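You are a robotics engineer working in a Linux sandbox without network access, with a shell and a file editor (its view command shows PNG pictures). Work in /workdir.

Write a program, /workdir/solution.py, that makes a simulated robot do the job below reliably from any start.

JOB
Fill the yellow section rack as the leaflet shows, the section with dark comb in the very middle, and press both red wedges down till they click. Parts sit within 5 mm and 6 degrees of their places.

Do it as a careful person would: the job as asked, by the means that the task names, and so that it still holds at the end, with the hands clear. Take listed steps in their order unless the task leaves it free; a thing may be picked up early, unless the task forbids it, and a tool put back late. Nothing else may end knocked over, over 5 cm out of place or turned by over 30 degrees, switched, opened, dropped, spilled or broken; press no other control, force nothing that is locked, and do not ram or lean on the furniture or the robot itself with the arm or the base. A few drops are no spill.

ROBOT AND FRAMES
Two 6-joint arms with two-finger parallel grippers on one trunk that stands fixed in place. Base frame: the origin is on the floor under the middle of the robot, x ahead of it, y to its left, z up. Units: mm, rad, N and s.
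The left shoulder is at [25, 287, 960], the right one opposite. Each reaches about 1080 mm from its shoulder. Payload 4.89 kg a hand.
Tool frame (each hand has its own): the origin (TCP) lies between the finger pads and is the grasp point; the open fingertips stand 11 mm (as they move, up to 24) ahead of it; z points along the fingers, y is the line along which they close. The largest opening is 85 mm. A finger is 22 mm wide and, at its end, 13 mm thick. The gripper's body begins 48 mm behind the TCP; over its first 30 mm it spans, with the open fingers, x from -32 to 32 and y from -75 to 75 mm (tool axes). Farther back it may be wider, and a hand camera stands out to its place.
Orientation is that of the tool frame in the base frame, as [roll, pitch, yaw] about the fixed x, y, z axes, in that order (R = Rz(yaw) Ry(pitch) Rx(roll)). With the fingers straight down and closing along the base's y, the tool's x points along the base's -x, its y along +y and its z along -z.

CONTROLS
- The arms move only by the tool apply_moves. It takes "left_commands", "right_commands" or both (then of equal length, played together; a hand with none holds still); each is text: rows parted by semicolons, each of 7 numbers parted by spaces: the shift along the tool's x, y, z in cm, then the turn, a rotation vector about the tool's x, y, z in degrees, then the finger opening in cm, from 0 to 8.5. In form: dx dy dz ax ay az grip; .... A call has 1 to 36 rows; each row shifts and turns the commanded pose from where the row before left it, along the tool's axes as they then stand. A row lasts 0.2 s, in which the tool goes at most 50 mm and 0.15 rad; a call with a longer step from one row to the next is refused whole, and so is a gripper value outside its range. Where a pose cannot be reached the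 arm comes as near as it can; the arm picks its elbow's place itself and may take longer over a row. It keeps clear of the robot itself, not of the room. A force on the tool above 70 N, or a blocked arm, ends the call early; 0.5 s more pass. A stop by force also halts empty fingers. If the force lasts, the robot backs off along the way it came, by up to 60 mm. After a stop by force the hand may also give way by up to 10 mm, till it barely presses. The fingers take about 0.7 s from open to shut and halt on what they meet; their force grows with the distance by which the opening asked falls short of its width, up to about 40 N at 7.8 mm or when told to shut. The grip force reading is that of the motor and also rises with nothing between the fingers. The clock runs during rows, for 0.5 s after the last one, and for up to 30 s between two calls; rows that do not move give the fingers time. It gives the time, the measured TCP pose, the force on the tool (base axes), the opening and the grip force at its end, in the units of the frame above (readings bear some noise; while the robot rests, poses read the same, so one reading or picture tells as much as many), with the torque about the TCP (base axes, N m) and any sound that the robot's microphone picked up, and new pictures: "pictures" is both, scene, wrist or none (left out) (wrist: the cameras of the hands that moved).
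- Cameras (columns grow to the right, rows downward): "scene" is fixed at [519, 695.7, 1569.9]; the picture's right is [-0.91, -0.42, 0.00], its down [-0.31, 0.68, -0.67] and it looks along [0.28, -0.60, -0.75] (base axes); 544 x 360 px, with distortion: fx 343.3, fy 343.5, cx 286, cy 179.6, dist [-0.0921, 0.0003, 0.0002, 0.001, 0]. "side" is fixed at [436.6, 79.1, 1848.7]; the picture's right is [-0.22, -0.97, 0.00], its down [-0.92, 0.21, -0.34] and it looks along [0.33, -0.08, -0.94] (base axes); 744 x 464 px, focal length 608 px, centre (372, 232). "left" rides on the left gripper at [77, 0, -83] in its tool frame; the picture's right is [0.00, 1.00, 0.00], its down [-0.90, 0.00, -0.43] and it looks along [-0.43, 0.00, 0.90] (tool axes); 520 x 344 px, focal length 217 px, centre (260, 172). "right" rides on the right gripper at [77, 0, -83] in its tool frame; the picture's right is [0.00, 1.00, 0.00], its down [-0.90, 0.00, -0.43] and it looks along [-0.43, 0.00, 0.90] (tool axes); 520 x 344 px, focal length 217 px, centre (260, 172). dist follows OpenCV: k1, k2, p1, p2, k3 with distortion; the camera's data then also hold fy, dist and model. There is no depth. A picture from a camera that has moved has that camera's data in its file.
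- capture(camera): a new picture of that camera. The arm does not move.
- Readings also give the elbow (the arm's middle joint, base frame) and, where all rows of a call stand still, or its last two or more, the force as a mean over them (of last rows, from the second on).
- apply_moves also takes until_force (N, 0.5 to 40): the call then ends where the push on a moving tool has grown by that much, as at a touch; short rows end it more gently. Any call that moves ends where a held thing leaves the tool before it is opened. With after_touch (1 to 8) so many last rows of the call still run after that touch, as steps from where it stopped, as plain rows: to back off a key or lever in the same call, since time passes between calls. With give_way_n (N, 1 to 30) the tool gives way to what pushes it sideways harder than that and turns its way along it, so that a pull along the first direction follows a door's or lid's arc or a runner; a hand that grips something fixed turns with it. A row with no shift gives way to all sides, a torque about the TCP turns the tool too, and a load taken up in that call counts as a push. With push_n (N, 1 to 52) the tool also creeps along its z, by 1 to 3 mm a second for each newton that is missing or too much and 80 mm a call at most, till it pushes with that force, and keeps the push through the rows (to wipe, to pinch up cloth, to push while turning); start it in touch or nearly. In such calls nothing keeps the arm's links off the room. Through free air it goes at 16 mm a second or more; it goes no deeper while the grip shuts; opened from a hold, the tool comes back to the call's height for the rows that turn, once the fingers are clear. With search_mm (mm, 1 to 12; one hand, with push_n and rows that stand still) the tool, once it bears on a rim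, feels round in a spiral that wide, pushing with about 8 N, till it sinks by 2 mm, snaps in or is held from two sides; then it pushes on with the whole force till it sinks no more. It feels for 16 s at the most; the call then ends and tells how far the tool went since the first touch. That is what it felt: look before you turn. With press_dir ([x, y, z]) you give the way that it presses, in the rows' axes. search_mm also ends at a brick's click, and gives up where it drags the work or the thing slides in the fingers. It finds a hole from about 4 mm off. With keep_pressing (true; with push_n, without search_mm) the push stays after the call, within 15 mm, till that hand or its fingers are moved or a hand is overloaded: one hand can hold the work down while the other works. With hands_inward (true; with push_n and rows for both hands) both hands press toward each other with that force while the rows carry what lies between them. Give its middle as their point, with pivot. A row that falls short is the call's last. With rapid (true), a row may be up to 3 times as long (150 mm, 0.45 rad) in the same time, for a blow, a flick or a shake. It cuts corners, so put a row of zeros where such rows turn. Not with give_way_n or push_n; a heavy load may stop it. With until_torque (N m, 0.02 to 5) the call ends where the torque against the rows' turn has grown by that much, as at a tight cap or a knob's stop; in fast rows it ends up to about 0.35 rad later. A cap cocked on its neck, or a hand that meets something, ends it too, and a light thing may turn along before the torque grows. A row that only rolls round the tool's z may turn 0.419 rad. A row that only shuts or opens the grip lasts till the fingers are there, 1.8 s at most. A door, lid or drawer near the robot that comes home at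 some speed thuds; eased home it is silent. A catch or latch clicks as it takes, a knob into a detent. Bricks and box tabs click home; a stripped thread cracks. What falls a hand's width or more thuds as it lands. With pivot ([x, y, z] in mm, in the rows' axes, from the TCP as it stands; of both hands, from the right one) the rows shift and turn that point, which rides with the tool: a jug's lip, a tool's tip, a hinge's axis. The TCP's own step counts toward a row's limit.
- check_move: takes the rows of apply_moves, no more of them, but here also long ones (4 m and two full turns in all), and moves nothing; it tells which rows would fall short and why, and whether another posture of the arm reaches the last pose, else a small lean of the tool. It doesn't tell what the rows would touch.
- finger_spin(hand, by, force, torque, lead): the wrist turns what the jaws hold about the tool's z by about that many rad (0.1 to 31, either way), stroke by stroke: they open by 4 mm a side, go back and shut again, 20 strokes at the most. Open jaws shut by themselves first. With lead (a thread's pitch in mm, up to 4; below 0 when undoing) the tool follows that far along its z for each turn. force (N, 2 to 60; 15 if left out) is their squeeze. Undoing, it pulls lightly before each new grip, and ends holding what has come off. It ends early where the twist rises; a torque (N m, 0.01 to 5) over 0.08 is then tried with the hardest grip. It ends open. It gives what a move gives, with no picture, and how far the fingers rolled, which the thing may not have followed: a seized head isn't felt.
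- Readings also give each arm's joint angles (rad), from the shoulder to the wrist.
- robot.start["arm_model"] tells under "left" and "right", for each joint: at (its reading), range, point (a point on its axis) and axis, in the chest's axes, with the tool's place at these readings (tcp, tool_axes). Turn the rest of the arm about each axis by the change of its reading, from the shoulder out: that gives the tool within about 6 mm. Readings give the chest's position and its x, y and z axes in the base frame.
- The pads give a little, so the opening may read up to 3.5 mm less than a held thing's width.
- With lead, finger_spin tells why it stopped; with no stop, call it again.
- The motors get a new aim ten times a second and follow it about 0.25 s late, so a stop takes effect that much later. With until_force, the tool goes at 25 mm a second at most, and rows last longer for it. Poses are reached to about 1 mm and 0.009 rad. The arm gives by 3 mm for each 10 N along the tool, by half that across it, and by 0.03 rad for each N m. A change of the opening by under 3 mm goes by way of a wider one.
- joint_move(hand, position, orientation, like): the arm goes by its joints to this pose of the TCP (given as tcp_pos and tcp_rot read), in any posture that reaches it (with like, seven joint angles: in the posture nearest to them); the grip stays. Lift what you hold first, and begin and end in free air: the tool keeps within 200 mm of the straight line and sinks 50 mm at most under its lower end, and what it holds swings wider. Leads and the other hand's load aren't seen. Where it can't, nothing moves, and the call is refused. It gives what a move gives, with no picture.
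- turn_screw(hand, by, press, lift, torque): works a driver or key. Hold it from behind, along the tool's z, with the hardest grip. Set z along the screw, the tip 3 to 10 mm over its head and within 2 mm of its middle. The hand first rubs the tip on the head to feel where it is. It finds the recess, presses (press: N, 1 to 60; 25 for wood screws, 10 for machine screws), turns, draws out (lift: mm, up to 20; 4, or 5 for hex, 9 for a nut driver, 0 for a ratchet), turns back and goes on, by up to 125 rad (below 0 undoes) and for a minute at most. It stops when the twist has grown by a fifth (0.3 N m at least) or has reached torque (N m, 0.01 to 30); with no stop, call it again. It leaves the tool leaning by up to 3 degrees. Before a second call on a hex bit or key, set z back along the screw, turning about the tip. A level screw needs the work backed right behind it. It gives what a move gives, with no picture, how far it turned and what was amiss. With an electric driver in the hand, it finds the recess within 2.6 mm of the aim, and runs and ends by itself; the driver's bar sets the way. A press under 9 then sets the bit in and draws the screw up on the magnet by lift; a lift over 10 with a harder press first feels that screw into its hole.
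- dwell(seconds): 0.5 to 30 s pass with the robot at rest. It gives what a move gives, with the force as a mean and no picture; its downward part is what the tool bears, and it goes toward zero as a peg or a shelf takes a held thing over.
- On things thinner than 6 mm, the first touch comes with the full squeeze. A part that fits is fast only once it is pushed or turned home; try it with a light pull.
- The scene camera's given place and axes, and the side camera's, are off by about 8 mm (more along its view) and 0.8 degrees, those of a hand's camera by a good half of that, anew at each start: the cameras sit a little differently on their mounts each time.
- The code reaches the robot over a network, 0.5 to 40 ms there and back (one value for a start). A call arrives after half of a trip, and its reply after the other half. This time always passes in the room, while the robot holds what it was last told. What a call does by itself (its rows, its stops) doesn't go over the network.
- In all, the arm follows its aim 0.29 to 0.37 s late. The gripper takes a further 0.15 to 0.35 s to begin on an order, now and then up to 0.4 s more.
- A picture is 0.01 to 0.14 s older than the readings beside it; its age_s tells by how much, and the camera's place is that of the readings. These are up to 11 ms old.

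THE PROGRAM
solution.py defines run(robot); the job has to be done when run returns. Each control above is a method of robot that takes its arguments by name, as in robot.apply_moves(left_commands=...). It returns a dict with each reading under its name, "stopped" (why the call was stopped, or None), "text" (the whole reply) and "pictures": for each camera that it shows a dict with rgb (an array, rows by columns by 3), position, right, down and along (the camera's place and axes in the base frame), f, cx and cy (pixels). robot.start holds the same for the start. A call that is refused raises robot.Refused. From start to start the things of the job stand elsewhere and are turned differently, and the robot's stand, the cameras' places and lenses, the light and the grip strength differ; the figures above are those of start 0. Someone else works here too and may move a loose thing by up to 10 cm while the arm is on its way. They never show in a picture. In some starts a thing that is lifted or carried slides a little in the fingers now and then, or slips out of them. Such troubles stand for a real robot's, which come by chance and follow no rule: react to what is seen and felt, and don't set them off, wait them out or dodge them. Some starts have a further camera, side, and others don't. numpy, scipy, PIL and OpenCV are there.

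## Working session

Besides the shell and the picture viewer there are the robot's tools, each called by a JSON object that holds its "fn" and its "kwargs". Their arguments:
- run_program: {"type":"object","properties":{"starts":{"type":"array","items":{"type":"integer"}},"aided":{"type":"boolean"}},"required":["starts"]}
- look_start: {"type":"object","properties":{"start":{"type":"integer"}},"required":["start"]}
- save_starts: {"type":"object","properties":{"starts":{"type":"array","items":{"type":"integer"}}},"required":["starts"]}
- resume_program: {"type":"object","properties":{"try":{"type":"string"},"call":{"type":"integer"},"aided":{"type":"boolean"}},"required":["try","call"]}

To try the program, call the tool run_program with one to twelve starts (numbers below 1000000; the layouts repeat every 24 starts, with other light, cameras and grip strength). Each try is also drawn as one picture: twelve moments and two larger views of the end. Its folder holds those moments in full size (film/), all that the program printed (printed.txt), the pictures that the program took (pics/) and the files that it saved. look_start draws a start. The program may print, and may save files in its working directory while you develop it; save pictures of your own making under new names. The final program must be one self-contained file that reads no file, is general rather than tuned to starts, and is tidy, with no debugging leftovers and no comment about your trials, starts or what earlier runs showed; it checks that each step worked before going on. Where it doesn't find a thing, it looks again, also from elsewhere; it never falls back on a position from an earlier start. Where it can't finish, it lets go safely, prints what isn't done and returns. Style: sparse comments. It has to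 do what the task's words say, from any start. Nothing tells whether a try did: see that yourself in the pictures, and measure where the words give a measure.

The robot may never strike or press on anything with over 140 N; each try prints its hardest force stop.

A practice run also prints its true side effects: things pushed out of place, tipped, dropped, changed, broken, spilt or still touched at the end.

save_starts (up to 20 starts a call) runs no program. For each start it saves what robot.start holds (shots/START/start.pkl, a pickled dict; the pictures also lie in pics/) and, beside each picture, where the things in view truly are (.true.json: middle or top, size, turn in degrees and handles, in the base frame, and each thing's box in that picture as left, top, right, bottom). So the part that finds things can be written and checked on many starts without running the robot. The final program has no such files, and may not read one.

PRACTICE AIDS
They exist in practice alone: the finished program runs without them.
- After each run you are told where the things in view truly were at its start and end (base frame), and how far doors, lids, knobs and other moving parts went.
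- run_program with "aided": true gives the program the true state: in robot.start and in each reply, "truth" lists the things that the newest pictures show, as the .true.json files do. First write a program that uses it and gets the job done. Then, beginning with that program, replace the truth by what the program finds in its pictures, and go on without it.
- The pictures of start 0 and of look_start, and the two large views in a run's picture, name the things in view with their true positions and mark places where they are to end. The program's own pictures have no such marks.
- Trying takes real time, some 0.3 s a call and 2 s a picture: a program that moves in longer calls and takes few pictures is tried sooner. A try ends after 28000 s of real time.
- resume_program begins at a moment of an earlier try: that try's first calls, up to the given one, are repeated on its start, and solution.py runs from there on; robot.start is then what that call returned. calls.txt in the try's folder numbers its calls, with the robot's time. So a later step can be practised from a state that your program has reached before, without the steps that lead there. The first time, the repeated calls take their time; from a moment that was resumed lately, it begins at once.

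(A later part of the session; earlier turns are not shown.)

```bash
cd /workdir; ls; wc -l src/*; cat build.sh; cat src/a_core.py src/b_vision.py
```

```text
build.sh
dev
ov.py
pics
runs
shots
solution.py
src
src_B
start0
v
   88 src/a_core.py
  265 src/b_vision.py
  144 src/c_hand.py
  339 src/d_scene.py
  470 src/e_job.py
 1306 total
#!/bin/bash
cd /workdir
{ cat src/a_core.py; for f in b_vision c_hand d_scene e_job; do echo; echo; cat src/$f.py; done; cat dev/trace.py; [ -n "$1" ] && cat $1; } > solution.py
python3 -c "import ast;ast.parse(open('solution.py').read())"
"""Fill the section rack: three rows of sections, two separators, the follower board, two wedges."""
import cv2
import numpy as np
from scipy.spatial.transform import Rotation

TABLE = 740.0
UP = np.array([0.0, 0.0, 1.0])


class Trouble(Exception):
    """A step did not go as planned."""


class Slipped(Trouble):
    """The thing has left the fingers."""


class GivenUp(Exception):
    """The job cannot be finished."""


# ---------------------------------------------------------------- geometry

def frame(at=(0, 0, 0), turn=(0, 0, 0)):
    """A 4x4 pose from a position and a rotation vector in degrees."""
    pose = np.eye(4)
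    pose[:3, :3] = Rotation.from_rotvec(np.radians(turn)).as_matrix()
    pose[:3, 3] = at
    return pose


def tool(at, heading=180.0, pitch=0.0):
    """Fingers down, the camera toward `heading`; a positive pitch raises the camera."""
    return frame(at, (0, 0, heading)) @ frame(turn=(180, 0, 0)) @ frame(turn=(0, pitch, 0))


def inv(pose):
    return np.linalg.inv(pose)


def carry(pose, points):
    return np.asarray(points, float) @ pose[:3, :3].T + pose[:3, 3]


def turn_of(pose):
    return np.degrees(Rotation.from_matrix(pose[:3, :3]).as_rotvec())


def yaw_of(pose):
    return np.degrees(np.arctan2(pose[1, 0], pose[0, 0]))


def tilt_of(pose):
    return np.degrees(np.arccos(np.clip(pose[2, 2], -1, 1)))


def shifted(pose, by):
    return frame(by) @ pose


def norm(vector):
    return float(np.linalg.norm(vector))


def box(xs, ys, zs):
    return np.sort(np.array([xs, ys, zs], float), axis=1).T


def ring(points):
    return list(zip(points, points[1:] + points[:1]))


def rectangle(xs, ys, z=0):
    return ring([(xs[0], ys[0], z), (xs[1], ys[0], z), (xs[1], ys[1], z), (xs[0], ys[1], z)])


def blocked(origin, points, solids):
    """Which lines of sight pass through one of the (pose, boxes) solids."""
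    hit = np.zeros(len(points), bool)
    for pose, boxes in solids:
        eye = carry(inv(pose), origin)
        rays = carry(inv(pose), points) - eye
        scale = 1 / np.where(abs(rays) < 1e-9, 1e-9, rays)
        for low, high in boxes:
            a, b = (low + 0.3 - eye) * scale, (high - 0.3 - eye) * scale
            enter, leave = np.minimum(a, b).max(1), np.maximum(a, b).min(1)
            hit |= (enter < leave) & (enter < 1) & (leave > 0)
    return hit
# ---------------------------------------------------------------- shapes
# Each shape has its origin in the middle of its top, x across it and y along it.

class Shape:
    """The outline runs counter-clockwise round the top; `tint` is a colour mix in which that stands out."""

    def __init__(self, name, size, top, tint, outline, others, boxes, spacing):
        self.name, self.size, self.top = name, np.array(size, float), top
        self.tint = np.array(tint, np.float32) / norm(tint)
        self.grip_width = size[0]
        self.outline, self.boxes = np.array(outline, float), boxes
        self.points, self.tangents = self.sample(outline + others, spacing)
        self.on_outline = np.arange(len(self.points)) < len(self.sample(outline, spacing)[0])

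    @staticmethod
    def sample(edges, spacing):
        points, tangents = [], []
        for a, b in np.array(edges, float):
            length = norm(b - a)
            count = max(1, int(length / spacing))
            points += [a + (b - a) * (1 + (length - 2) * (i + 0.5) / count) / length for i in range(count)]
            tangents += [(b - a) / length] * count
        return np.array(points), np.array(tangents)


def uprights(x, y, low, high):
    return [((a * x, b * y, low), (a * x, b * y, high)) for a in (-1, 1) for b in (-1, 1)]


def section_shape():
    half = [(23.5, -54), (23.5, -40), (20.7, -40), (20.7, 40), (23.5, 40), (23.5, 54)]
    outline = ring([(x, y, 0) for x, y in half] + [(-x, -y, 0) for x, y in half])
    others = uprights(23.5, 54, -108, 0) + [((-23.5, y, -108), (23.5, y, -108)) for y in (-54, 54)]
    boxes = [box((-20.7, 20.7), (-54, 54), (-3, 0)), box((-2, 2), (-54, 54), (-108, 0)),
             box((-23.5, 23.5), (51, 54), (-108, 0)), box((-23.5, 23.5), (-54, -51), (-108, 0))]
    return Shape('section', (47, 108, 108), TABLE + 108, (1, 0.5, 0.5), outline, others, boxes, 3)


def board_shape(name, thick, long, high, top, tint):
    x, y = thick / 2, long / 2
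    others = uprights(x, y, -high, 0) + rectangle((-x, x), (-y, y), -high)
    return Shape(name, (thick, long, high), top, tint, rectangle((-x, x), (-y, y)), others,
                 [box((-x, x), (-y, y), (-high, 0))], 4)


def wedge_shape():
    others = rectangle((-5.5, 5.5), (-23, 23), -24.5) + uprights(5.5, 23, -24.5, 0) + uprights(5.3, 14.8, -74, -24.5)
    others += [((a * 5.3, b * 14.8, -74), (a * 2.3, b * 11.3, -96)) for a in (-1, 1) for b in (-1, 1)]
    others += rectangle((-2.3, 2.3), (-11.3, 11.3), -96)
    boxes = [box((-5.5, 5.5), (-23, 23), (-24.5, 0)), box((-5.3, 5.3), (-14.8, 14.8), (-74, -23)),
             box((-2.3, 2.3), (-11.3, 11.3), (-96, -73))]
    return Shape('wedge', (11, 46, 96), TABLE + 102, (1, -0.7, 0), rectangle((-5.5, 5.5), (-23, 23)), others, boxes, 2)


def rack_shape():
    outline = rectangle((-101.5, 101.5), (-175.5, 175.5)) + rectangle((89.5, -89.5), (-163.5, 163.5))
    boxes = [box((s * 89.5, s * 101.5), (-175.5, 175.5), (-98, 0)) for s in (-1, 1)]
    boxes += [box((-101.5, 101.5), (s * 163.5, s * 175.5), (-98, 0)) for s in (-1, 1)]
    others = []
    for y in (-106.5, -63.5, 63.5, 106.5):
        others += rectangle((-89.5, -78), (y - 6, y + 6))[:3]
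        boxes.append(box((-90, -78), (y - 6, y + 6), (-98, 0)))
    return Shape('rack', (203, 351, 98), TABLE + 98, (0.6, 0.5, -1), outline, others, boxes, 4)


SECTION, WEDGE, RACK = section_shape(), wedge_shape(), rack_shape()
SEPARATOR = board_shape('separator', 3, 337, 89, TABLE + 95, (1, -0.2, 0))
FOLLOWER = board_shape('follower board', 12, 323, 90, TABLE + 96, (1, 0.5, 0))

# How far a fit may move a thing: along and about its own x, y, z, in mm and degrees.
STANDING = (30, 30, 0, 0, 0, 10)
LEANING = (30, 30, 0, 0, 2, 10)


class Thing:
    def __init__(self, shape, pose):
        self.shape, self.pose, self.home = shape, pose, pose
        self.support, self.seen = 0.0, 0
        self.dark = False
        self.seat = None

    @property
    def at(self):
        return self.pose[:3, 3]

    def solid(self):
        return self.pose, self.shape.boxes


# ---------------------------------------------------------------- vision

class View:
    """A picture of a hand's camera, with the grippers masked out."""

    def __init__(self, picture, hand, hands):
        self.hand, self.f = hand, picture['f']
        self.centre = np.array([picture['cx'], picture['cy']]) - 0.5
        self.image = cv2.GaussianBlur(np.asarray(picture['rgb'], np.float32), (0, 0), 0.6)
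        u, _, v = np.linalg.svd(np.array([picture['right'], picture['down'], picture['along']], float).T)
        self.given = frame(picture['position'])
        self.given[:3, :3] = u @ v
        self.grippers = [(shifted(h.pose, -h.bias), gripper_boxes(h.opening, camera=h is not hand)) for h in hands]
        self.mask()

    def mask(self):
        height, width = self.image.shape[:2]
        pixels = np.stack(np.meshgrid(np.arange(1.5, width, 4), np.arange(1.5, height, 4)), -1)
        rays = np.dstack([(pixels - self.centre) / self.f, np.ones(pixels.shape[:2])]).reshape(-1, 3)
        camera = self.given @ self.hand.mount
        covered = blocked(camera[:3, 3], carry(camera, rays * 900), self.grippers).reshape(pixels.shape[:2])
        self.clear = cv2.resize((~covered).astype(np.float32), (width, height), interpolation=cv2.INTER_NEAREST)
        self.clear = cv2.erode(self.clear, np.ones((5, 5)), borderType=cv2.BORDER_CONSTANT, borderValue=0)

    @property
    def camera(self):
        return shifted(self.given @ self.hand.mount, self.hand.bias)

    def project(self, points):
        local = carry(inv(self.camera), points)
        pixels = self.centre + self.f * local[..., :2] / np.maximum(local[..., 2:], 1)
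        return np.where(local[..., 2:] > 20, pixels, -99), local

    def read(self, image, pixels):
        maps = np.clip(pixels, -99, 9999).astype(np.float32)
        return cv2.remap(image, maps[..., 0], maps[..., 1], cv2.INTER_LINEAR)

    def shows(self, points, solids):
        pixels, _ = self.project(points)
        shown = self.read(self.clear, pixels[None])[0] > 0.9
        shown[shown] = ~blocked(self.camera[:3, 3], points[shown], solids)
        return shown

    def colours(self, points, solids):
        shown = self.shows(points, solids)
        return self.read(self.image, self.project(points)[0][None])[0][shown]

    def edges(self, thing, solids, radius):
        """Looks for each edge point of a thing along its normal; also counts the points in view."""
        points = carry(thing.pose, thing.shape.points)
        pixels, _ = self.project(points)
        along = self.project(points + thing.shape.tangents @ thing.pose[:3, :3].T)[0] - pixels
        scale = np.linalg.norm(along, axis=1)
        index = np.flatnonzero(self.shows(points, solids) & (scale > 0.25))
        if not len(index):
            return index, pixels[index], pixels[index], 0
        pixels, along = pixels[index], along[index] / scale[index, None]
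        normals = along[:, ::-1] * (1, -1)
        steps = np.arange(-radius - 1.5, radius + 1.6, 0.5)
        line = pixels[:, None] + steps[:, None] * normals[:, None]
        profile = sum(self.read(self.image, line + k * along[:, None]) for k in (-1.5, 0, 1.5)) / 3
        change = profile[:, 4:] - profile[:, :-4]
        slope = np.linalg.norm(change, axis=2)
        before, here, after, steps = slope[:, :-2], slope[:, 1:-1], slope[:, 2:], steps[3:-3]
        peaks = (here >= before) & (here > after) & (here > 9)
        inverse = thing.shape.on_outline[index, None] & (change[:, 1:-1] @ thing.shape.tint < 0)
        merit = peaks * np.sqrt(here) * np.exp(-0.5 * (steps / radius) ** 2) * np.where(inverse, 0.2, 1)
        if radius > 3:
            peaks &= ~inverse
            merit *= peaks
        best = np.arange(len(index)), merit.argmax(1)
        bend = np.minimum(before[best] - 2 * here[best] + after[best], -1e-6)
        offset = steps[best[1]] + 0.25 * (before[best] - after[best]) / bend
        found = peaks.any(1)
        return index[found], (pixels + offset[:, None] * normals)[found], normals[found], len(index)


def residuals(view, thing, index, pixels, normals):
    """Misses in pixels, and their slopes for the thing's pose and the camera's."""
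    body = thing.shape.points[index]
    now, local = view.project(carry(thing.pose, body))
    flat = local[:, :2] / local[:, 2:]
    slope = np.column_stack([normals, -(normals * flat).sum(1)]) * view.f / local[:, 2:]
    own = slope @ (view.camera[:3, :3].T @ thing.pose[:3, :3])
    return (((pixels - now) * normals).sum(1), np.hstack([own, np.radians(np.cross(body, own))]),
            np.hstack([-slope, np.radians(np.cross(slope, local))]))


def fit(freedom, views, others=(), radii=(6, 4, 2.5, 1.5), mounts=()):
    """Moves things ({thing: freedom}), and the mounts of some hands' cameras, onto the edges in the views."""
    things = list(freedom)
    slots = {item: slice(6 * i, 6 * i + 6) for i, item in enumerate(things + list(mounts))}
    spread = np.concatenate([freedom[t] for t in things] + [(3, 3, 6, 0.4, 0.4, 0.4)] * len(mounts))
    prior = np.diag(1 / np.maximum(spread, 1e-5) ** 2)
    moved = np.zeros(len(spread))
    for radius in radii:
        solids = [t.solid() for t in things] + [t.solid() for t in others if t not in freedom]
        matches = [(v, t, v.edges(t, solids, radius)) for v in views for t in things]
        for _ in range(3):
            matrix, vector = prior.copy(), -prior @ moved
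            for view, thing, (index, pixels, normals, _) in matches:
                if not len(index):
                    continue
                miss, by_thing, by_camera = residuals(view, thing, index, pixels, normals)
                rows = np.zeros((len(index), len(spread)))
                rows[:, slots[thing]] = by_thing
                if view.hand in slots:
                    rows[:, slots[view.hand]] = by_camera
                weight = 1 / (1 + (miss / max(0.35, radius / 5)) ** 2)
                matrix += rows.T @ (rows * weight[:, None])
                vector += rows.T @ (miss * weight)
            step = np.linalg.solve(matrix, vector)
            moved += step
            for thing in things:
                thing.pose = thing.pose @ frame(*step[slots[thing]].reshape(2, 3))
            for hand in mounts:
                hand.mount = hand.mount @ frame(*step[slots[hand]].reshape(2, 3))
    for thing in things:
        own = [(v, m) for v, t, m in matches if t is thing]
        thing.seen = sum(m[3] for _, m in own)
        hits = sum((abs(residuals(v, thing, *m[:3])[0]) < 0.6 + 0.4 * v.f / norm(v.camera[:3, 3] - thing.at)).sum()
                   for v, m in own if len(m[0]))
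        thing.support = hits / max(thing.seen, 20)


def best_fit(thing, guesses, freedom, views, others, enough, radii=(5, 3.5, 2.5, 1.5)):
    """Fits a thing from where it is thought to be and, unless that is good enough, from guesses around."""
    start, results = thing.pose, []
    for guess in [np.eye(4)] + guesses:
        thing.pose = start @ guess
        fit({thing: freedom}, views, others, radii)
        results.append((thing.support + 0.08 * (not results), thing.support, thing.seen, thing.pose))
        if thing.support > enough:
            break
    _, thing.support, thing.seen, thing.pose = max(results, key=lambda result: result[0])
    note('  fits', [round(r[1], 2) for r in results], thing.seen, inv(start) @ thing.pose)


def search(outline, tint, views, plane, span, angles, count=1, solids=(), grain=2.0):
    """Best places of a flat outline in the xy plane of `plane`, as (score, pose)."""
    margin = np.linalg.norm(outline, axis=2).max() + 4
    xs, ys = (np.arange(-s - margin, s + margin, grain) for s in span)
    grid = carry(plane, np.stack(np.meshgrid(xs, ys, 0, indexing='ij'), -1)[:, :, 0])
    field, cover = np.zeros(grid.shape[:2] + (2,), np.float32), np.zeros(grid.shape[:2], np.float32)
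    for view in views:
        pixels, local = view.project(grid)
        shown = view.read(view.clear, pixels) * (local[..., 2] < 520)
        if solids:
            shown *= ~blocked(view.camera[:3, 3], grid.reshape(-1, 3), solids).reshape(shown.shape)
        flat = cv2.GaussianBlur(view.read(view.image @ tint, pixels), (0, 0), 0.8)
        slope = np.dstack(np.gradient(flat))
        field += slope * (shown / np.sqrt((slope ** 2).sum(2) + 16))[..., None]
        cover += shown
    field /= np.maximum(cover, 1)[..., None]
    points, tangents = Shape.sample(outline, grain)
    across = abs(tangents[:, 0]) > 0.7
    inward = np.cross(UP, tangents) * np.where(across, 0.35 / across.sum(), 0.65 / (~across).sum())[:, None]
    half = int(margin / grain)
    best, best_angle = np.zeros(cover.shape, np.float32), np.zeros(cover.shape)
    for angle in angles:
        turn = frame(turn=(0, 0, angle))
        cells = np.round(carry(turn, points)[:, :2] / grain).astype(int) + half
        kernel = np.zeros((2 * half + 1, 2 * half + 1, 2), np.float32)
        np.add.at(kernel, tuple(cells.T), carry(turn, inward)[:, :2])
        score = sum(cv2.filter2D(field[..., k], -1, kernel[..., k], borderType=cv2.BORDER_CONSTANT) for k in (0, 1))
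        best_angle[score > best] = angle
        best = np.maximum(best, score)
    best[abs(xs) > span[0]] = 0
    best[:, abs(ys) > span[1]] = 0
    places = []
    for _ in range(count):
        i, j = np.unravel_index(best.argmax(), best.shape)
        places.append((float(best[i, j]), plane @ frame((xs[i], ys[j], 0), (0, 0, best_angle[i, j]))))
        near = abs(carry(inv(places[-1][1]), grid))
        best[(near[..., 0] < 14) & (near[..., 1] < 1.6 * outline[..., 1].max())] = 0
    return places
```

```bash
cd /workdir; cat src/c_hand.py src/d_scene.py
```

```text
# ---------------------------------------------------------------- hands

HOME = tool((0, 0, 0))


def fingertip(opening):
    """How far the fingertips stand ahead of the TCP."""
    return float(np.interp(opening, [0, 12, 41, 60, 85], [24.2, 24.2, 22.3, 19, 11]))


def gripper_boxes(opening, camera=True):
    half, tip = opening / 2, fingertip(opening)
    boxes = [box((-32, 32), (-42, 42), (-250, -57))] + [box((32, 92), (-48, 48), (-125, -80))] * camera
    for s in (-1, 1):
        boxes += [box((-11.5, 11.5), (s * (half - 1), s * (half + 13)), (tip - 40, tip)),
                  box((-18, 18), (s * max(half - 6, 0), s * (half + 22)), (-70, tip - 40)),
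                  box((-18, 18), (0, s * max(half + 30, 62)), (-90, tip - 64))]
    return boxes


class Hand:
    def __init__(self, robot, readings, name):
        self.robot, self.readings, self.name = robot, readings, name
        self.side = 1 if name == 'left' else -1
        self.grip = min(self.opening, 85.0)
        self.mount = np.eye(4)
        self.bias = np.zeros(3)
        self.held, self.hold = None, None
        self.heard = ''
        self.base = np.array(readings['arm_model'][name]['point'][0]) + readings['chest position']

    def read(self, key):
        return np.array(self.readings[f'{self.name}_{key}'], float)

    @property
    def pose(self):
        pose = frame(self.read('tcp_pos') + self.bias)
        pose[:3, :3] = Rotation.from_euler('xyz', self.read('tcp_rot')).as_matrix()
        return pose

    @property
    def opening(self):
        return float(self.read('grip_width'))

    def wrist(self, pose):
        """Spare reach at a pose, and where the outermost wrist joint lies."""
        centre = pose[:3, 3] - 242 * pose[:3, 2] - self.base
        angle = np.arctan2(centre[1], centre[0]) + self.side * np.arcsin(134 / max(norm(centre[:2]), 135))
        across = np.array([-np.sin(angle), np.cos(angle), 0])
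        link = np.cross(pose[:3, 2], across)
        joint = centre - 100 * link / norm(link) + self.side * 134 * across
        return 817 - norm(joint), joint + self.base

    def spare(self, pose):
        return self.wrist(pose)[0]

    def raised(self, pose, height, pivot=None):
        """The pose lifted, and leant back about the pivot's long axis as far as the reach demands."""
        pivot = frame(pose[:3, 3]) if pivot is None else pivot
        for lean in np.arange(0, 25, 0.5):
            lifted = shifted(pivot @ frame(turn=(0, -lean, 0)) @ inv(pivot) @ pose, height * UP)
            if self.spare(lifted) > 9:
                break
        return lifted

    def play(self, rows, **options):
        """Runs rows of (shift, turn) in tool axes; returns why they were stopped, if so."""
        for first in range(0, len(rows), 36):
            text = '; '.join(' '.join(f'{v:.4f}' for v in (*np.divide(shift, 10), *turn, self.grip / 10))
                             for shift, turn in rows[first:first + 36])
            reply = self.robot.apply_moves(**{self.name + '_commands': text}, **options)
            self.readings.update(reply)
            self.heard += str(reply.get('heard') or '')
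            trace(self, rows, options, reply)
            if self.held and self.grip == 0 and self.opening < self.held.shape.grip_width / 2:
                raise Slipped(f'the {self.held.shape.name} left the fingers')
            if reply['stopped']:
                return reply['stopped']
        return None

    def still(self, rows=1):
        return self.play([(np.zeros(3), np.zeros(3))] * rows)

    def fingers(self, opening):
        self.grip = opening
        self.still(2)

    def route(self, targets, step, turn_step=7.0):
        """Poses along straight lines; the turn never passes the wrist's far stop."""
        poses = [self.pose]
        for target in targets:
            start = poses[-1]
            a, b = turn_of(start @ inv(HOME)), turn_of(target @ inv(HOME))
            line = target[:3, 3] - start[:3, 3]
            if norm(line) < 2 and norm(b - a) < 1 and target is not targets[-1]:
                continue
            count = int(max(1, np.ceil(norm(line) / step), np.ceil(norm(b - a) / turn_step)))
            poses += [frame(start[:3, 3] + line * k, a + (b - a) * k) @ HOME
                      for k in np.arange(1, count + 1) / count]
        return poses

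    def move(self, *targets, step=40.0, **options):
        for goals in (targets, targets[-1:]):
            poses = self.route(goals, step)
            steps = [inv(a) @ b for a, b in zip(poses, poses[1:])]
            rows = [(s[:3, 3], turn_of(s)) for s in steps]
            if options:
                return self.play(rows, **options)
            stopped = self.play(rows + [(np.zeros(3), np.zeros(3))])
            miss = norm((self.pose - targets[-1])[:3, 3])
            if stopped or not 6 < miss < 30:
                break
        if stopped or miss > 15:
            raise Trouble(f'the {self.name} hand did not get to its place ({stopped or "fell short"})')
        return None

    def shift(self, by, step=2.0, **options):
        """A shift in base axes that leaves the commanded orientation alone."""
        count = int(max(1, np.ceil(norm(by) / step)))
        return self.play([(self.pose[:3, :3].T @ by / count, np.zeros(3))] * count, **options)

    def aim(self, point, target, axes=np.eye(3), within=(0.6, 0.6, 0.8), tries=5):
        """Brings a point given in tool axes onto a target, by shifts alone."""
        for _ in range(tries):
            miss = axes.T @ (target - carry(self.pose, point))
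            if (abs(miss) <= within).all():
                return
            self.shift(axes @ np.where(abs(miss) > np.divide(within, 2), miss, 0), step=2.0)

    def align(self, target, within=0.4):
        for _ in range(3):
            miss = turn_of(inv(self.pose) @ target)
            if abs(miss).max() <= within:
                return
            count = int(np.ceil(norm(miss)))
            self.play([(np.zeros(3), miss / count)] * count)

    def clicked(self):
        return 'snap' in self.heard or 'click' in self.heard

    def load(self):
        """Force and torque on the resting tool."""
        self.still(4)
        return self.read('mean force'), self.read('moment')
# ---------------------------------------------------------------- the leaflet
# Places are given in the rack's frame: x toward its far wall, z up from its rim.

SECTION_TOP = 18.0
WEDGE_TOP = 24.5


class Slot:
    """A place in the rack. A row of sections is filled from its `toward` end, and `rank` counts from there."""

    def __init__(self, name, shape, at, toward=0, rank=0, dark=False):
        self.name, self.shape, self.at, self.seat = name, shape, np.array(at, float), frame(at)
        self.toward, self.rank, self.dark = toward, rank, dark
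        self.thing, self.carrier = None, None
        self.clicked = shape is not WEDGE
        self.tries = 0


def leaflet():
    slots = []
    rows = ((65.6, 1, SEPARATOR, 38.9), (13.1, -1, SEPARATOR, -13.55), (-39.4, 1, FOLLOWER, -70.3))
    for row, (x, toward, board, board_x) in enumerate(rows, 1):
        for rank, y in enumerate((109.1, 0.7, -108.6)):
            slots.append(Slot(f'section {rank + 1} of row {row}', SECTION, (x, toward * y, SECTION_TOP),
                              toward, rank, dark=(row, rank) == (2, 1)))
        slots.append(Slot(f'{board.name} after row {row}', board, (board_x, 0, board.size[2] - 90)))
    return slots + [Slot(f'{side} wedge', WEDGE, (-83.6, y, WEDGE_TOP)) for side, y in (('left', 85), ('right', -85))]


# ---------------------------------------------------------------- what is where

STOCK = {SECTION: 9, FOLLOWER: 1, SEPARATOR: 2, WEDGE: 2}
LEAST_SCORE = {SECTION: 0.6, FOLLOWER: 0.6, SEPARATOR: 0.33, WEDGE: 0.7, RACK: 0.35}
LEAST_SUPPORT = {SECTION: 0.6, FOLLOWER: 0.5, SEPARATOR: 0.5, WEDGE: 0.45, RACK: 0.6}
ANGLES = {SECTION: np.arange(-90, 90, 4), WEDGE: np.arange(-90, 90, 6), RACK: np.arange(-36, 37, 1.5),
          FOLLOWER: np.arange(-36, 37, 0.8), SEPARATOR: np.arange(-36, 37, 0.6)}
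BOARDS = (SEPARATOR, FOLLOWER)


class Scene:
    def __init__(self, robot):
        self.robot, self.readings = robot, dict(robot.start)
        self.hands = [Hand(robot, self.readings, name) for name in ('left', 'right')]
        self.rack = None
        self.slots, self.loose = leaflet(), []

    @property
    def placed(self):
        return [slot.thing for slot in self.slots if slot.thing]

    def other(self, hand):
        return self.hands[hand is self.hands[0]]

    def free_hands(self):
        hands = [hand for hand in self.hands if not hand.held]
        if not hands:
            raise Trouble('no hand is free')
        return hands

    def things(self):
        for thing in self.placed:
            thing.pose = self.rack.pose @ thing.seat
        held = [hand for hand in self.hands if hand.held]
        for hand in held:
            hand.held.pose = hand.pose @ hand.hold
        return [self.rack] + self.loose + self.placed + [hand.held for hand in held]

    def local(self, pose):
        return inv(self.rack.pose) @ pose

    # ------------------------------------------------------------ getting about

    def park(self, hand):
        rest = tool((560, hand.side * 380, 1050))
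        if norm(hand.pose[:3, 3] - rest[:3, 3]) < 30:
            return
        if hand.held:
            rest[:3, :3] = (frame(turn=(0, 0, 180 - yaw_of(hand.pose))) @ hand.pose)[:3, :3]
            hand.move(hand.raised(hand.pose, 30), rest, step=30)
        else:
            self.travel(hand, rest)

    def travel(self, hand, target):
        """Moves an empty hand above everything on the table, nearer to the trunk if a turn needs the reach."""
        ends = [hand.raised(pose, max(TABLE + 175 - pose[2, 3], 0)) for pose in (hand.pose, target)]
        for pull in (0, 40, 80, 120):
            way = [ends[0], *(shifted(end, (-pull, 0, 0)) for end in ends), ends[1], target]
            if min(map(hand.spare, hand.route(way, 40)[1:])) > 2:
                break
        hand.move(*way)

    def look(self, hand, pose=None):
        if pose is not None:
            self.travel(hand, pose)
        picture = self.robot.capture(camera=hand.name)['pictures'][hand.name]
        record(self, hand, picture)
        return View(picture, hand, self.hands)

    def round_of_views(self, hand, calibrating):
        s, (x, y) = hand.side, self.rack.at[:2]
        x, y = min(x, 780), np.clip(y, -60, 100)
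        poses = [tool((790, s * 350, 990), s * 270, 10)]
        if calibrating:
            poses += [tool((x, y + s * 40, 950), s * 270, 10), tool((x + 10, y, 930), 180, 15)]
        poses += [tool((x, y + s * 20, 940), s * 90, 10), tool((860, s * 100, 950), s * 90),
                  tool((790, s * 250, 1000), s * 90, 10)]
        return [self.look(hand, hand.raised(pose, 0)) for pose in poses]

    def side_view(self, hand, x=0.0):
        """A look at the rack's inside from the front, clear of a board that is held at x."""
        hand.grip = 85
        post = self.rack.pose @ tool((min(-120, x - 65), hand.side * 155, 160), 180 - hand.side * 20, -45)
        return self.look(hand, post if norm((hand.pose - post)[:3, 3]) > 10 else None)

    def rack_views(self):
        hand = self.free_hands()[0]
        self.park(self.other(hand))
        views = [self.side_view(hand)]
        for y in (70, -70):
            views.append(self.look(hand, hand.raised(self.rack.pose @ tool((25, hand.side * y, 105), 180, 8), 0)))
        return views

    # ------------------------------------------------------------ things on the table

    def calibrate(self, hand):
        """Finds the rack and, from several views of it, how the hand's camera really sits."""
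        self.park(self.other(hand))
        for attempt in range(4):
            views = [self.look(hand, tool((700 - 30 * attempt, hand.side * (300 - 90 * attempt), 1040)))]
            score, pose = search(RACK.outline, RACK.tint, views, frame((760, 0, RACK.top)), (180, 220),
                                 ANGLES[RACK], grain=3)[0]
            if score < LEAST_SCORE[RACK]:
                continue
            self.rack = Thing(RACK, pose)
            views += self.round_of_views(hand, True)
            hand.mount = np.eye(4)
            fit({self.rack: STANDING}, views, radii=(12, 9, 7, 5, 3), mounts=[hand])
            for view in views:
                view.mask()
            fit({self.rack: STANDING}, views, radii=(2, 1.5), mounts=[hand])
            note('calibrated', hand.name, self.rack, hand.mount)
            if self.rack.support > 0.85 - 0.04 * attempt:
                return views
        raise Trouble('the rack was not found')

    def survey(self):
        left, right = self.hands
        views = self.calibrate(right)
        by_right = self.rack.at
        self.take_stock(views, (SECTION,))
        more = self.calibrate(left)
        if norm(self.rack.at - by_right) < 4:
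            right.bias = self.rack.at - by_right
        self.take_stock(views + more)
        self.find_dark_comb(views + more)

    def resurvey(self):
        """Forgets the loose things and looks for them anew."""
        views = []
        for hand in self.hands:
            self.park(self.other(hand))
            hand.grip = 85
            views += [self.look(hand, tool((690, hand.side * 280, 1040)))] + self.round_of_views(hand, False)
        self.loose = []
        self.find_rack(views[-5:])
        self.take_stock(views)
        self.find_dark_comb(views)

    def vacant(self, thing):
        """Whether a thing at this place would be clear of all the others."""
        line = carry(thing.pose, [(0, k * thing.shape.size[1], 0) for k in (-0.4, -0.2, 0, 0.2, 0.4)])
        for other in self.things():
            reach = other.shape.size[:2] / 2 + (thing.shape.size[0] / 2 - 3, 0)
            if other is not thing and (abs(carry(inv(other.pose), line)[:, :2]) < np.maximum(reach, 8)).all(1).any():
                return False
        return True

    def confirm(self, thing, views, radii=(6, 4, 2.5, 1.5)):
        before = thing.pose
        fit({thing: LEANING if thing.shape is SEPARATOR else STANDING}, views, self.things(), radii)
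        if thing.shape in BOARDS and len(views) == 1:
            thing.pose = thing.pose @ frame((0, (inv(thing.pose) @ before)[1, 3], 0))
        thing.pose = frame((*thing.at[:2], thing.shape.top), (0, 0, (yaw_of(thing.pose) + 90) % 180 - 90))
        note('confirm', len(views), thing)
        return thing.support > LEAST_SUPPORT[thing.shape]

    def candidates(self, shape, views, centre, span, count):
        angles = ANGLES[shape]
        for board in self.loose:
            if shape is SEPARATOR and board.shape is FOLLOWER:
                angles = yaw_of(board.pose) + np.arange(-2, 2.1, 0.5)
        places = search(shape.outline, shape.tint, views, frame((*centre, shape.top)), span, angles, count,
                        grain=1.5 if shape in (SEPARATOR, WEDGE) else 2)
        note('candidates', shape.name, [round(score, 2) for score, _ in places])
        return [pose for score, pose in places if score > LEAST_SCORE[shape]]

    def take_stock(self, views, shapes=tuple(STOCK)):
        for shape in shapes:
            missing = STOCK[shape] - sum(t.shape is shape for t in self.loose + self.placed)
            span = (200, 220) if shape in BOARDS else (240, 580)
            for pose in self.candidates(shape, views, (820, 0), span, STOCK[shape] + 5) if missing else ():
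                thing = Thing(shape, pose)
                if missing and self.vacant(thing) and self.confirm(thing, views, (4, 2.5, 1.5)):
                    self.loose.append(thing)
                    missing -= 1

    def comb_shade(self, section, views):
        points = carry(section.pose, [(x, y, z) for x in (-2.5, 2.5) for y in range(-36, 37, 8)
                                      for z in range(-88, -20, 6)])
        solids = [t.solid() for t in self.things()]
        colours = [np.zeros((0, 3))]
        for view in views:
            sight = carry(inv(section.pose), view.camera[:3, 3]) + (0, 0, 54)
            if abs(sight[0]) > 0.3 * norm(sight):
                colours.append(view.colours(points, solids))
        colours = np.vstack(colours)
        if len(colours) < 10:
            return np.nan
        red, green, _ = np.median(colours, 0)
        return green * green / max(red, 1)

    def face_view(self, section, attempt):
        hand = self.hands[bool(section.at[1] < 0)]
        self.park(self.other(hand))
        back, inward, pitch = ((50, 0, -30), (20, 70, -20), (80, -20, -40))[attempt % 3]
        spot = carry(section.pose, (-back, -hand.side * inward, 100))
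        spot[1] = np.clip(spot[1], -380, 500)
        hand.grip = 85
        return self.look(hand, hand.raised(tool(spot, np.clip(yaw_of(section.pose), -40, 40) + 180, pitch), 0))

    def find_dark_comb(self, views):
        """Marks the section whose comb is clearly darker than the others'."""
        sections = [t for t in self.loose if t.shape is SECTION]
        if any(t.dark for t in self.placed) or len(sections) < 2:
            return
        looks = np.zeros(len(sections), int)
        for _ in range(7):
            shades = np.array([self.comb_shade(t, views) for t in sections])
            note('shades', np.round(shades, 1))
            order = np.argsort(shades)
            hidden = np.flatnonzero(np.isnan(shades) & (looks < 2))
            if not len(hidden) and shades[order[0]] < min(0.75 * shades[order[1]], 0.6 * np.nanmedian(shades)):
                sections[order[0]].dark = True
                return
            doubtful = hidden[0] if len(hidden) else min(order[:2], key=lambda i: looks[i])
            views = views + [self.face_view(sections[doubtful], looks[doubtful])]
            looks[doubtful] += 1

    def relocate(self, thing, views):
        """Confirms a thing where it was, or else searches around there."""
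        before = thing.pose
        if self.confirm(thing, views) and norm(thing.at - before[:3, 3]) < 12:
            return True
        for thing.pose in self.candidates(thing.shape, views, before[:2, 3], (130, 130), 5):
            if (thing is self.rack or self.vacant(thing)) and self.confirm(thing, views):
                return True
        thing.pose = before
        return False

    def find_rack(self, views):
        """Measures the rack; returns False if a hand had to go and look for it from elsewhere."""
        if self.relocate(self.rack, views):
            return True
        for looker in self.free_hands():
            self.park(self.other(looker))
            looker.grip = 85
            for back, aside, height in ((40, 110, 1030), (90, 190, 1060)):
                spot = (self.rack.at[0] - back, self.rack.at[1] + looker.side * aside, height)
                if self.relocate(self.rack, [self.look(looker, looker.raised(tool(spot), 0))]):
                    return False
        raise Trouble('the rack was not found')

    # ------------------------------------------------------------ things in the rack

    def measure(self, thing, views):
        """Finds how a thing stands in the rack; returns whether it was made out."""
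        others, shape = self.things(), thing.shape
        if shape is SECTION:
            freedom = (3, 3, 3, 2, 2, 3)
            guesses = [frame((x, y, 0)) for x in (0, -9) for y in (6, -6, 14, -14)]
            guesses += [frame((0, -2 * turn, abs(turn)), (turn, 0, 0)) for turn in (5, -5)]
        elif shape is WEDGE:
            freedom = (3, 3, 6, 2, 2, 3)
            guesses = [frame((0, 0, z)) for z in (10, 25, 45)]
        else:
            freedom = (1, 2, 10, 3, 0.3, 0.3)
            guesses = [frame((0, 0, 3 * abs(turn)), (turn, 0, 0)) for turn in (3, -3, 8, -8, 15, -15)]
            guesses += [frame((0, 0, z)) for z in (20, 40)]
        start = thing.pose
        best_fit(thing, [], freedom, views, others, 0)
        if thing.seen > 50 and thing.support < 0.8:
            thing.pose = start
            best_fit(thing, guesses + self.strays(thing, views), freedom, views, others, 0.9)
        found = thing.seen > 50 and thing.support > 0.65
        if found:
            thing.seat = self.local(thing.pose)
        note('seated' if found else 'UNSEEN', shape.name, round(thing.support, 2), thing.seen, thing.seat)
        return found

    def strays(self, thing, views):
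        """Unexplained outlines of sections near a section's place, in its frame."""
        if thing.shape is not SECTION:
            return []
        plane = self.rack.pose @ frame((*thing.seat[:2, 3], SECTION_TOP))
        places = search(SECTION.outline, SECTION.tint, views, plane, (70, 70), np.arange(-40, 41, 4), 4)
        return [inv(thing.pose) @ pose for score, pose in places if score > 0.4 and
                not any((abs(carry(inv(t.pose), pose[:3, 3])[:2]) < (40, 95)).all()
                        for t in self.placed if t is not thing and t.shape is SECTION)]

    def shut_in(self, slot):
        """Whether a later part stands in front of this place."""
        return any(other.thing and other.at[0] < slot.at[0] - 5 for other in self.slots)

    def check_rack(self):
        views = self.rack_views()
        if not self.find_rack(views):
            views = self.rack_views()
            self.find_rack(views)
        for slot in self.slots:
            if slot.thing and not (slot.shape is SEPARATOR and self.shut_in(slot)):
                self.measure(slot.thing, views)
        return views

    def offsets(self, slot):
        """How far the two ends of a part's top are from where they belong."""
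        ends = np.outer((-0.5, 0.5), (0, slot.shape.size[1], 0))
        return carry(slot.thing.seat, ends) - carry(slot.seat, ends)

    def fault(self, slot):
        if not slot.thing:
            return 'missing'
        across, along, up = self.offsets(slot).T
        if abs(across).max() > 8 or up.max() > (50 if slot.shape is SECTION else 85):
            return 'out of place'
        if up.max() > 4 or not slot.clicked:
            return 'not down'
        if slot.shape is SECTION and slot.rank < 2 and -slot.toward * along.mean() > 3.5:
            return 'off to the side'
        return None
```

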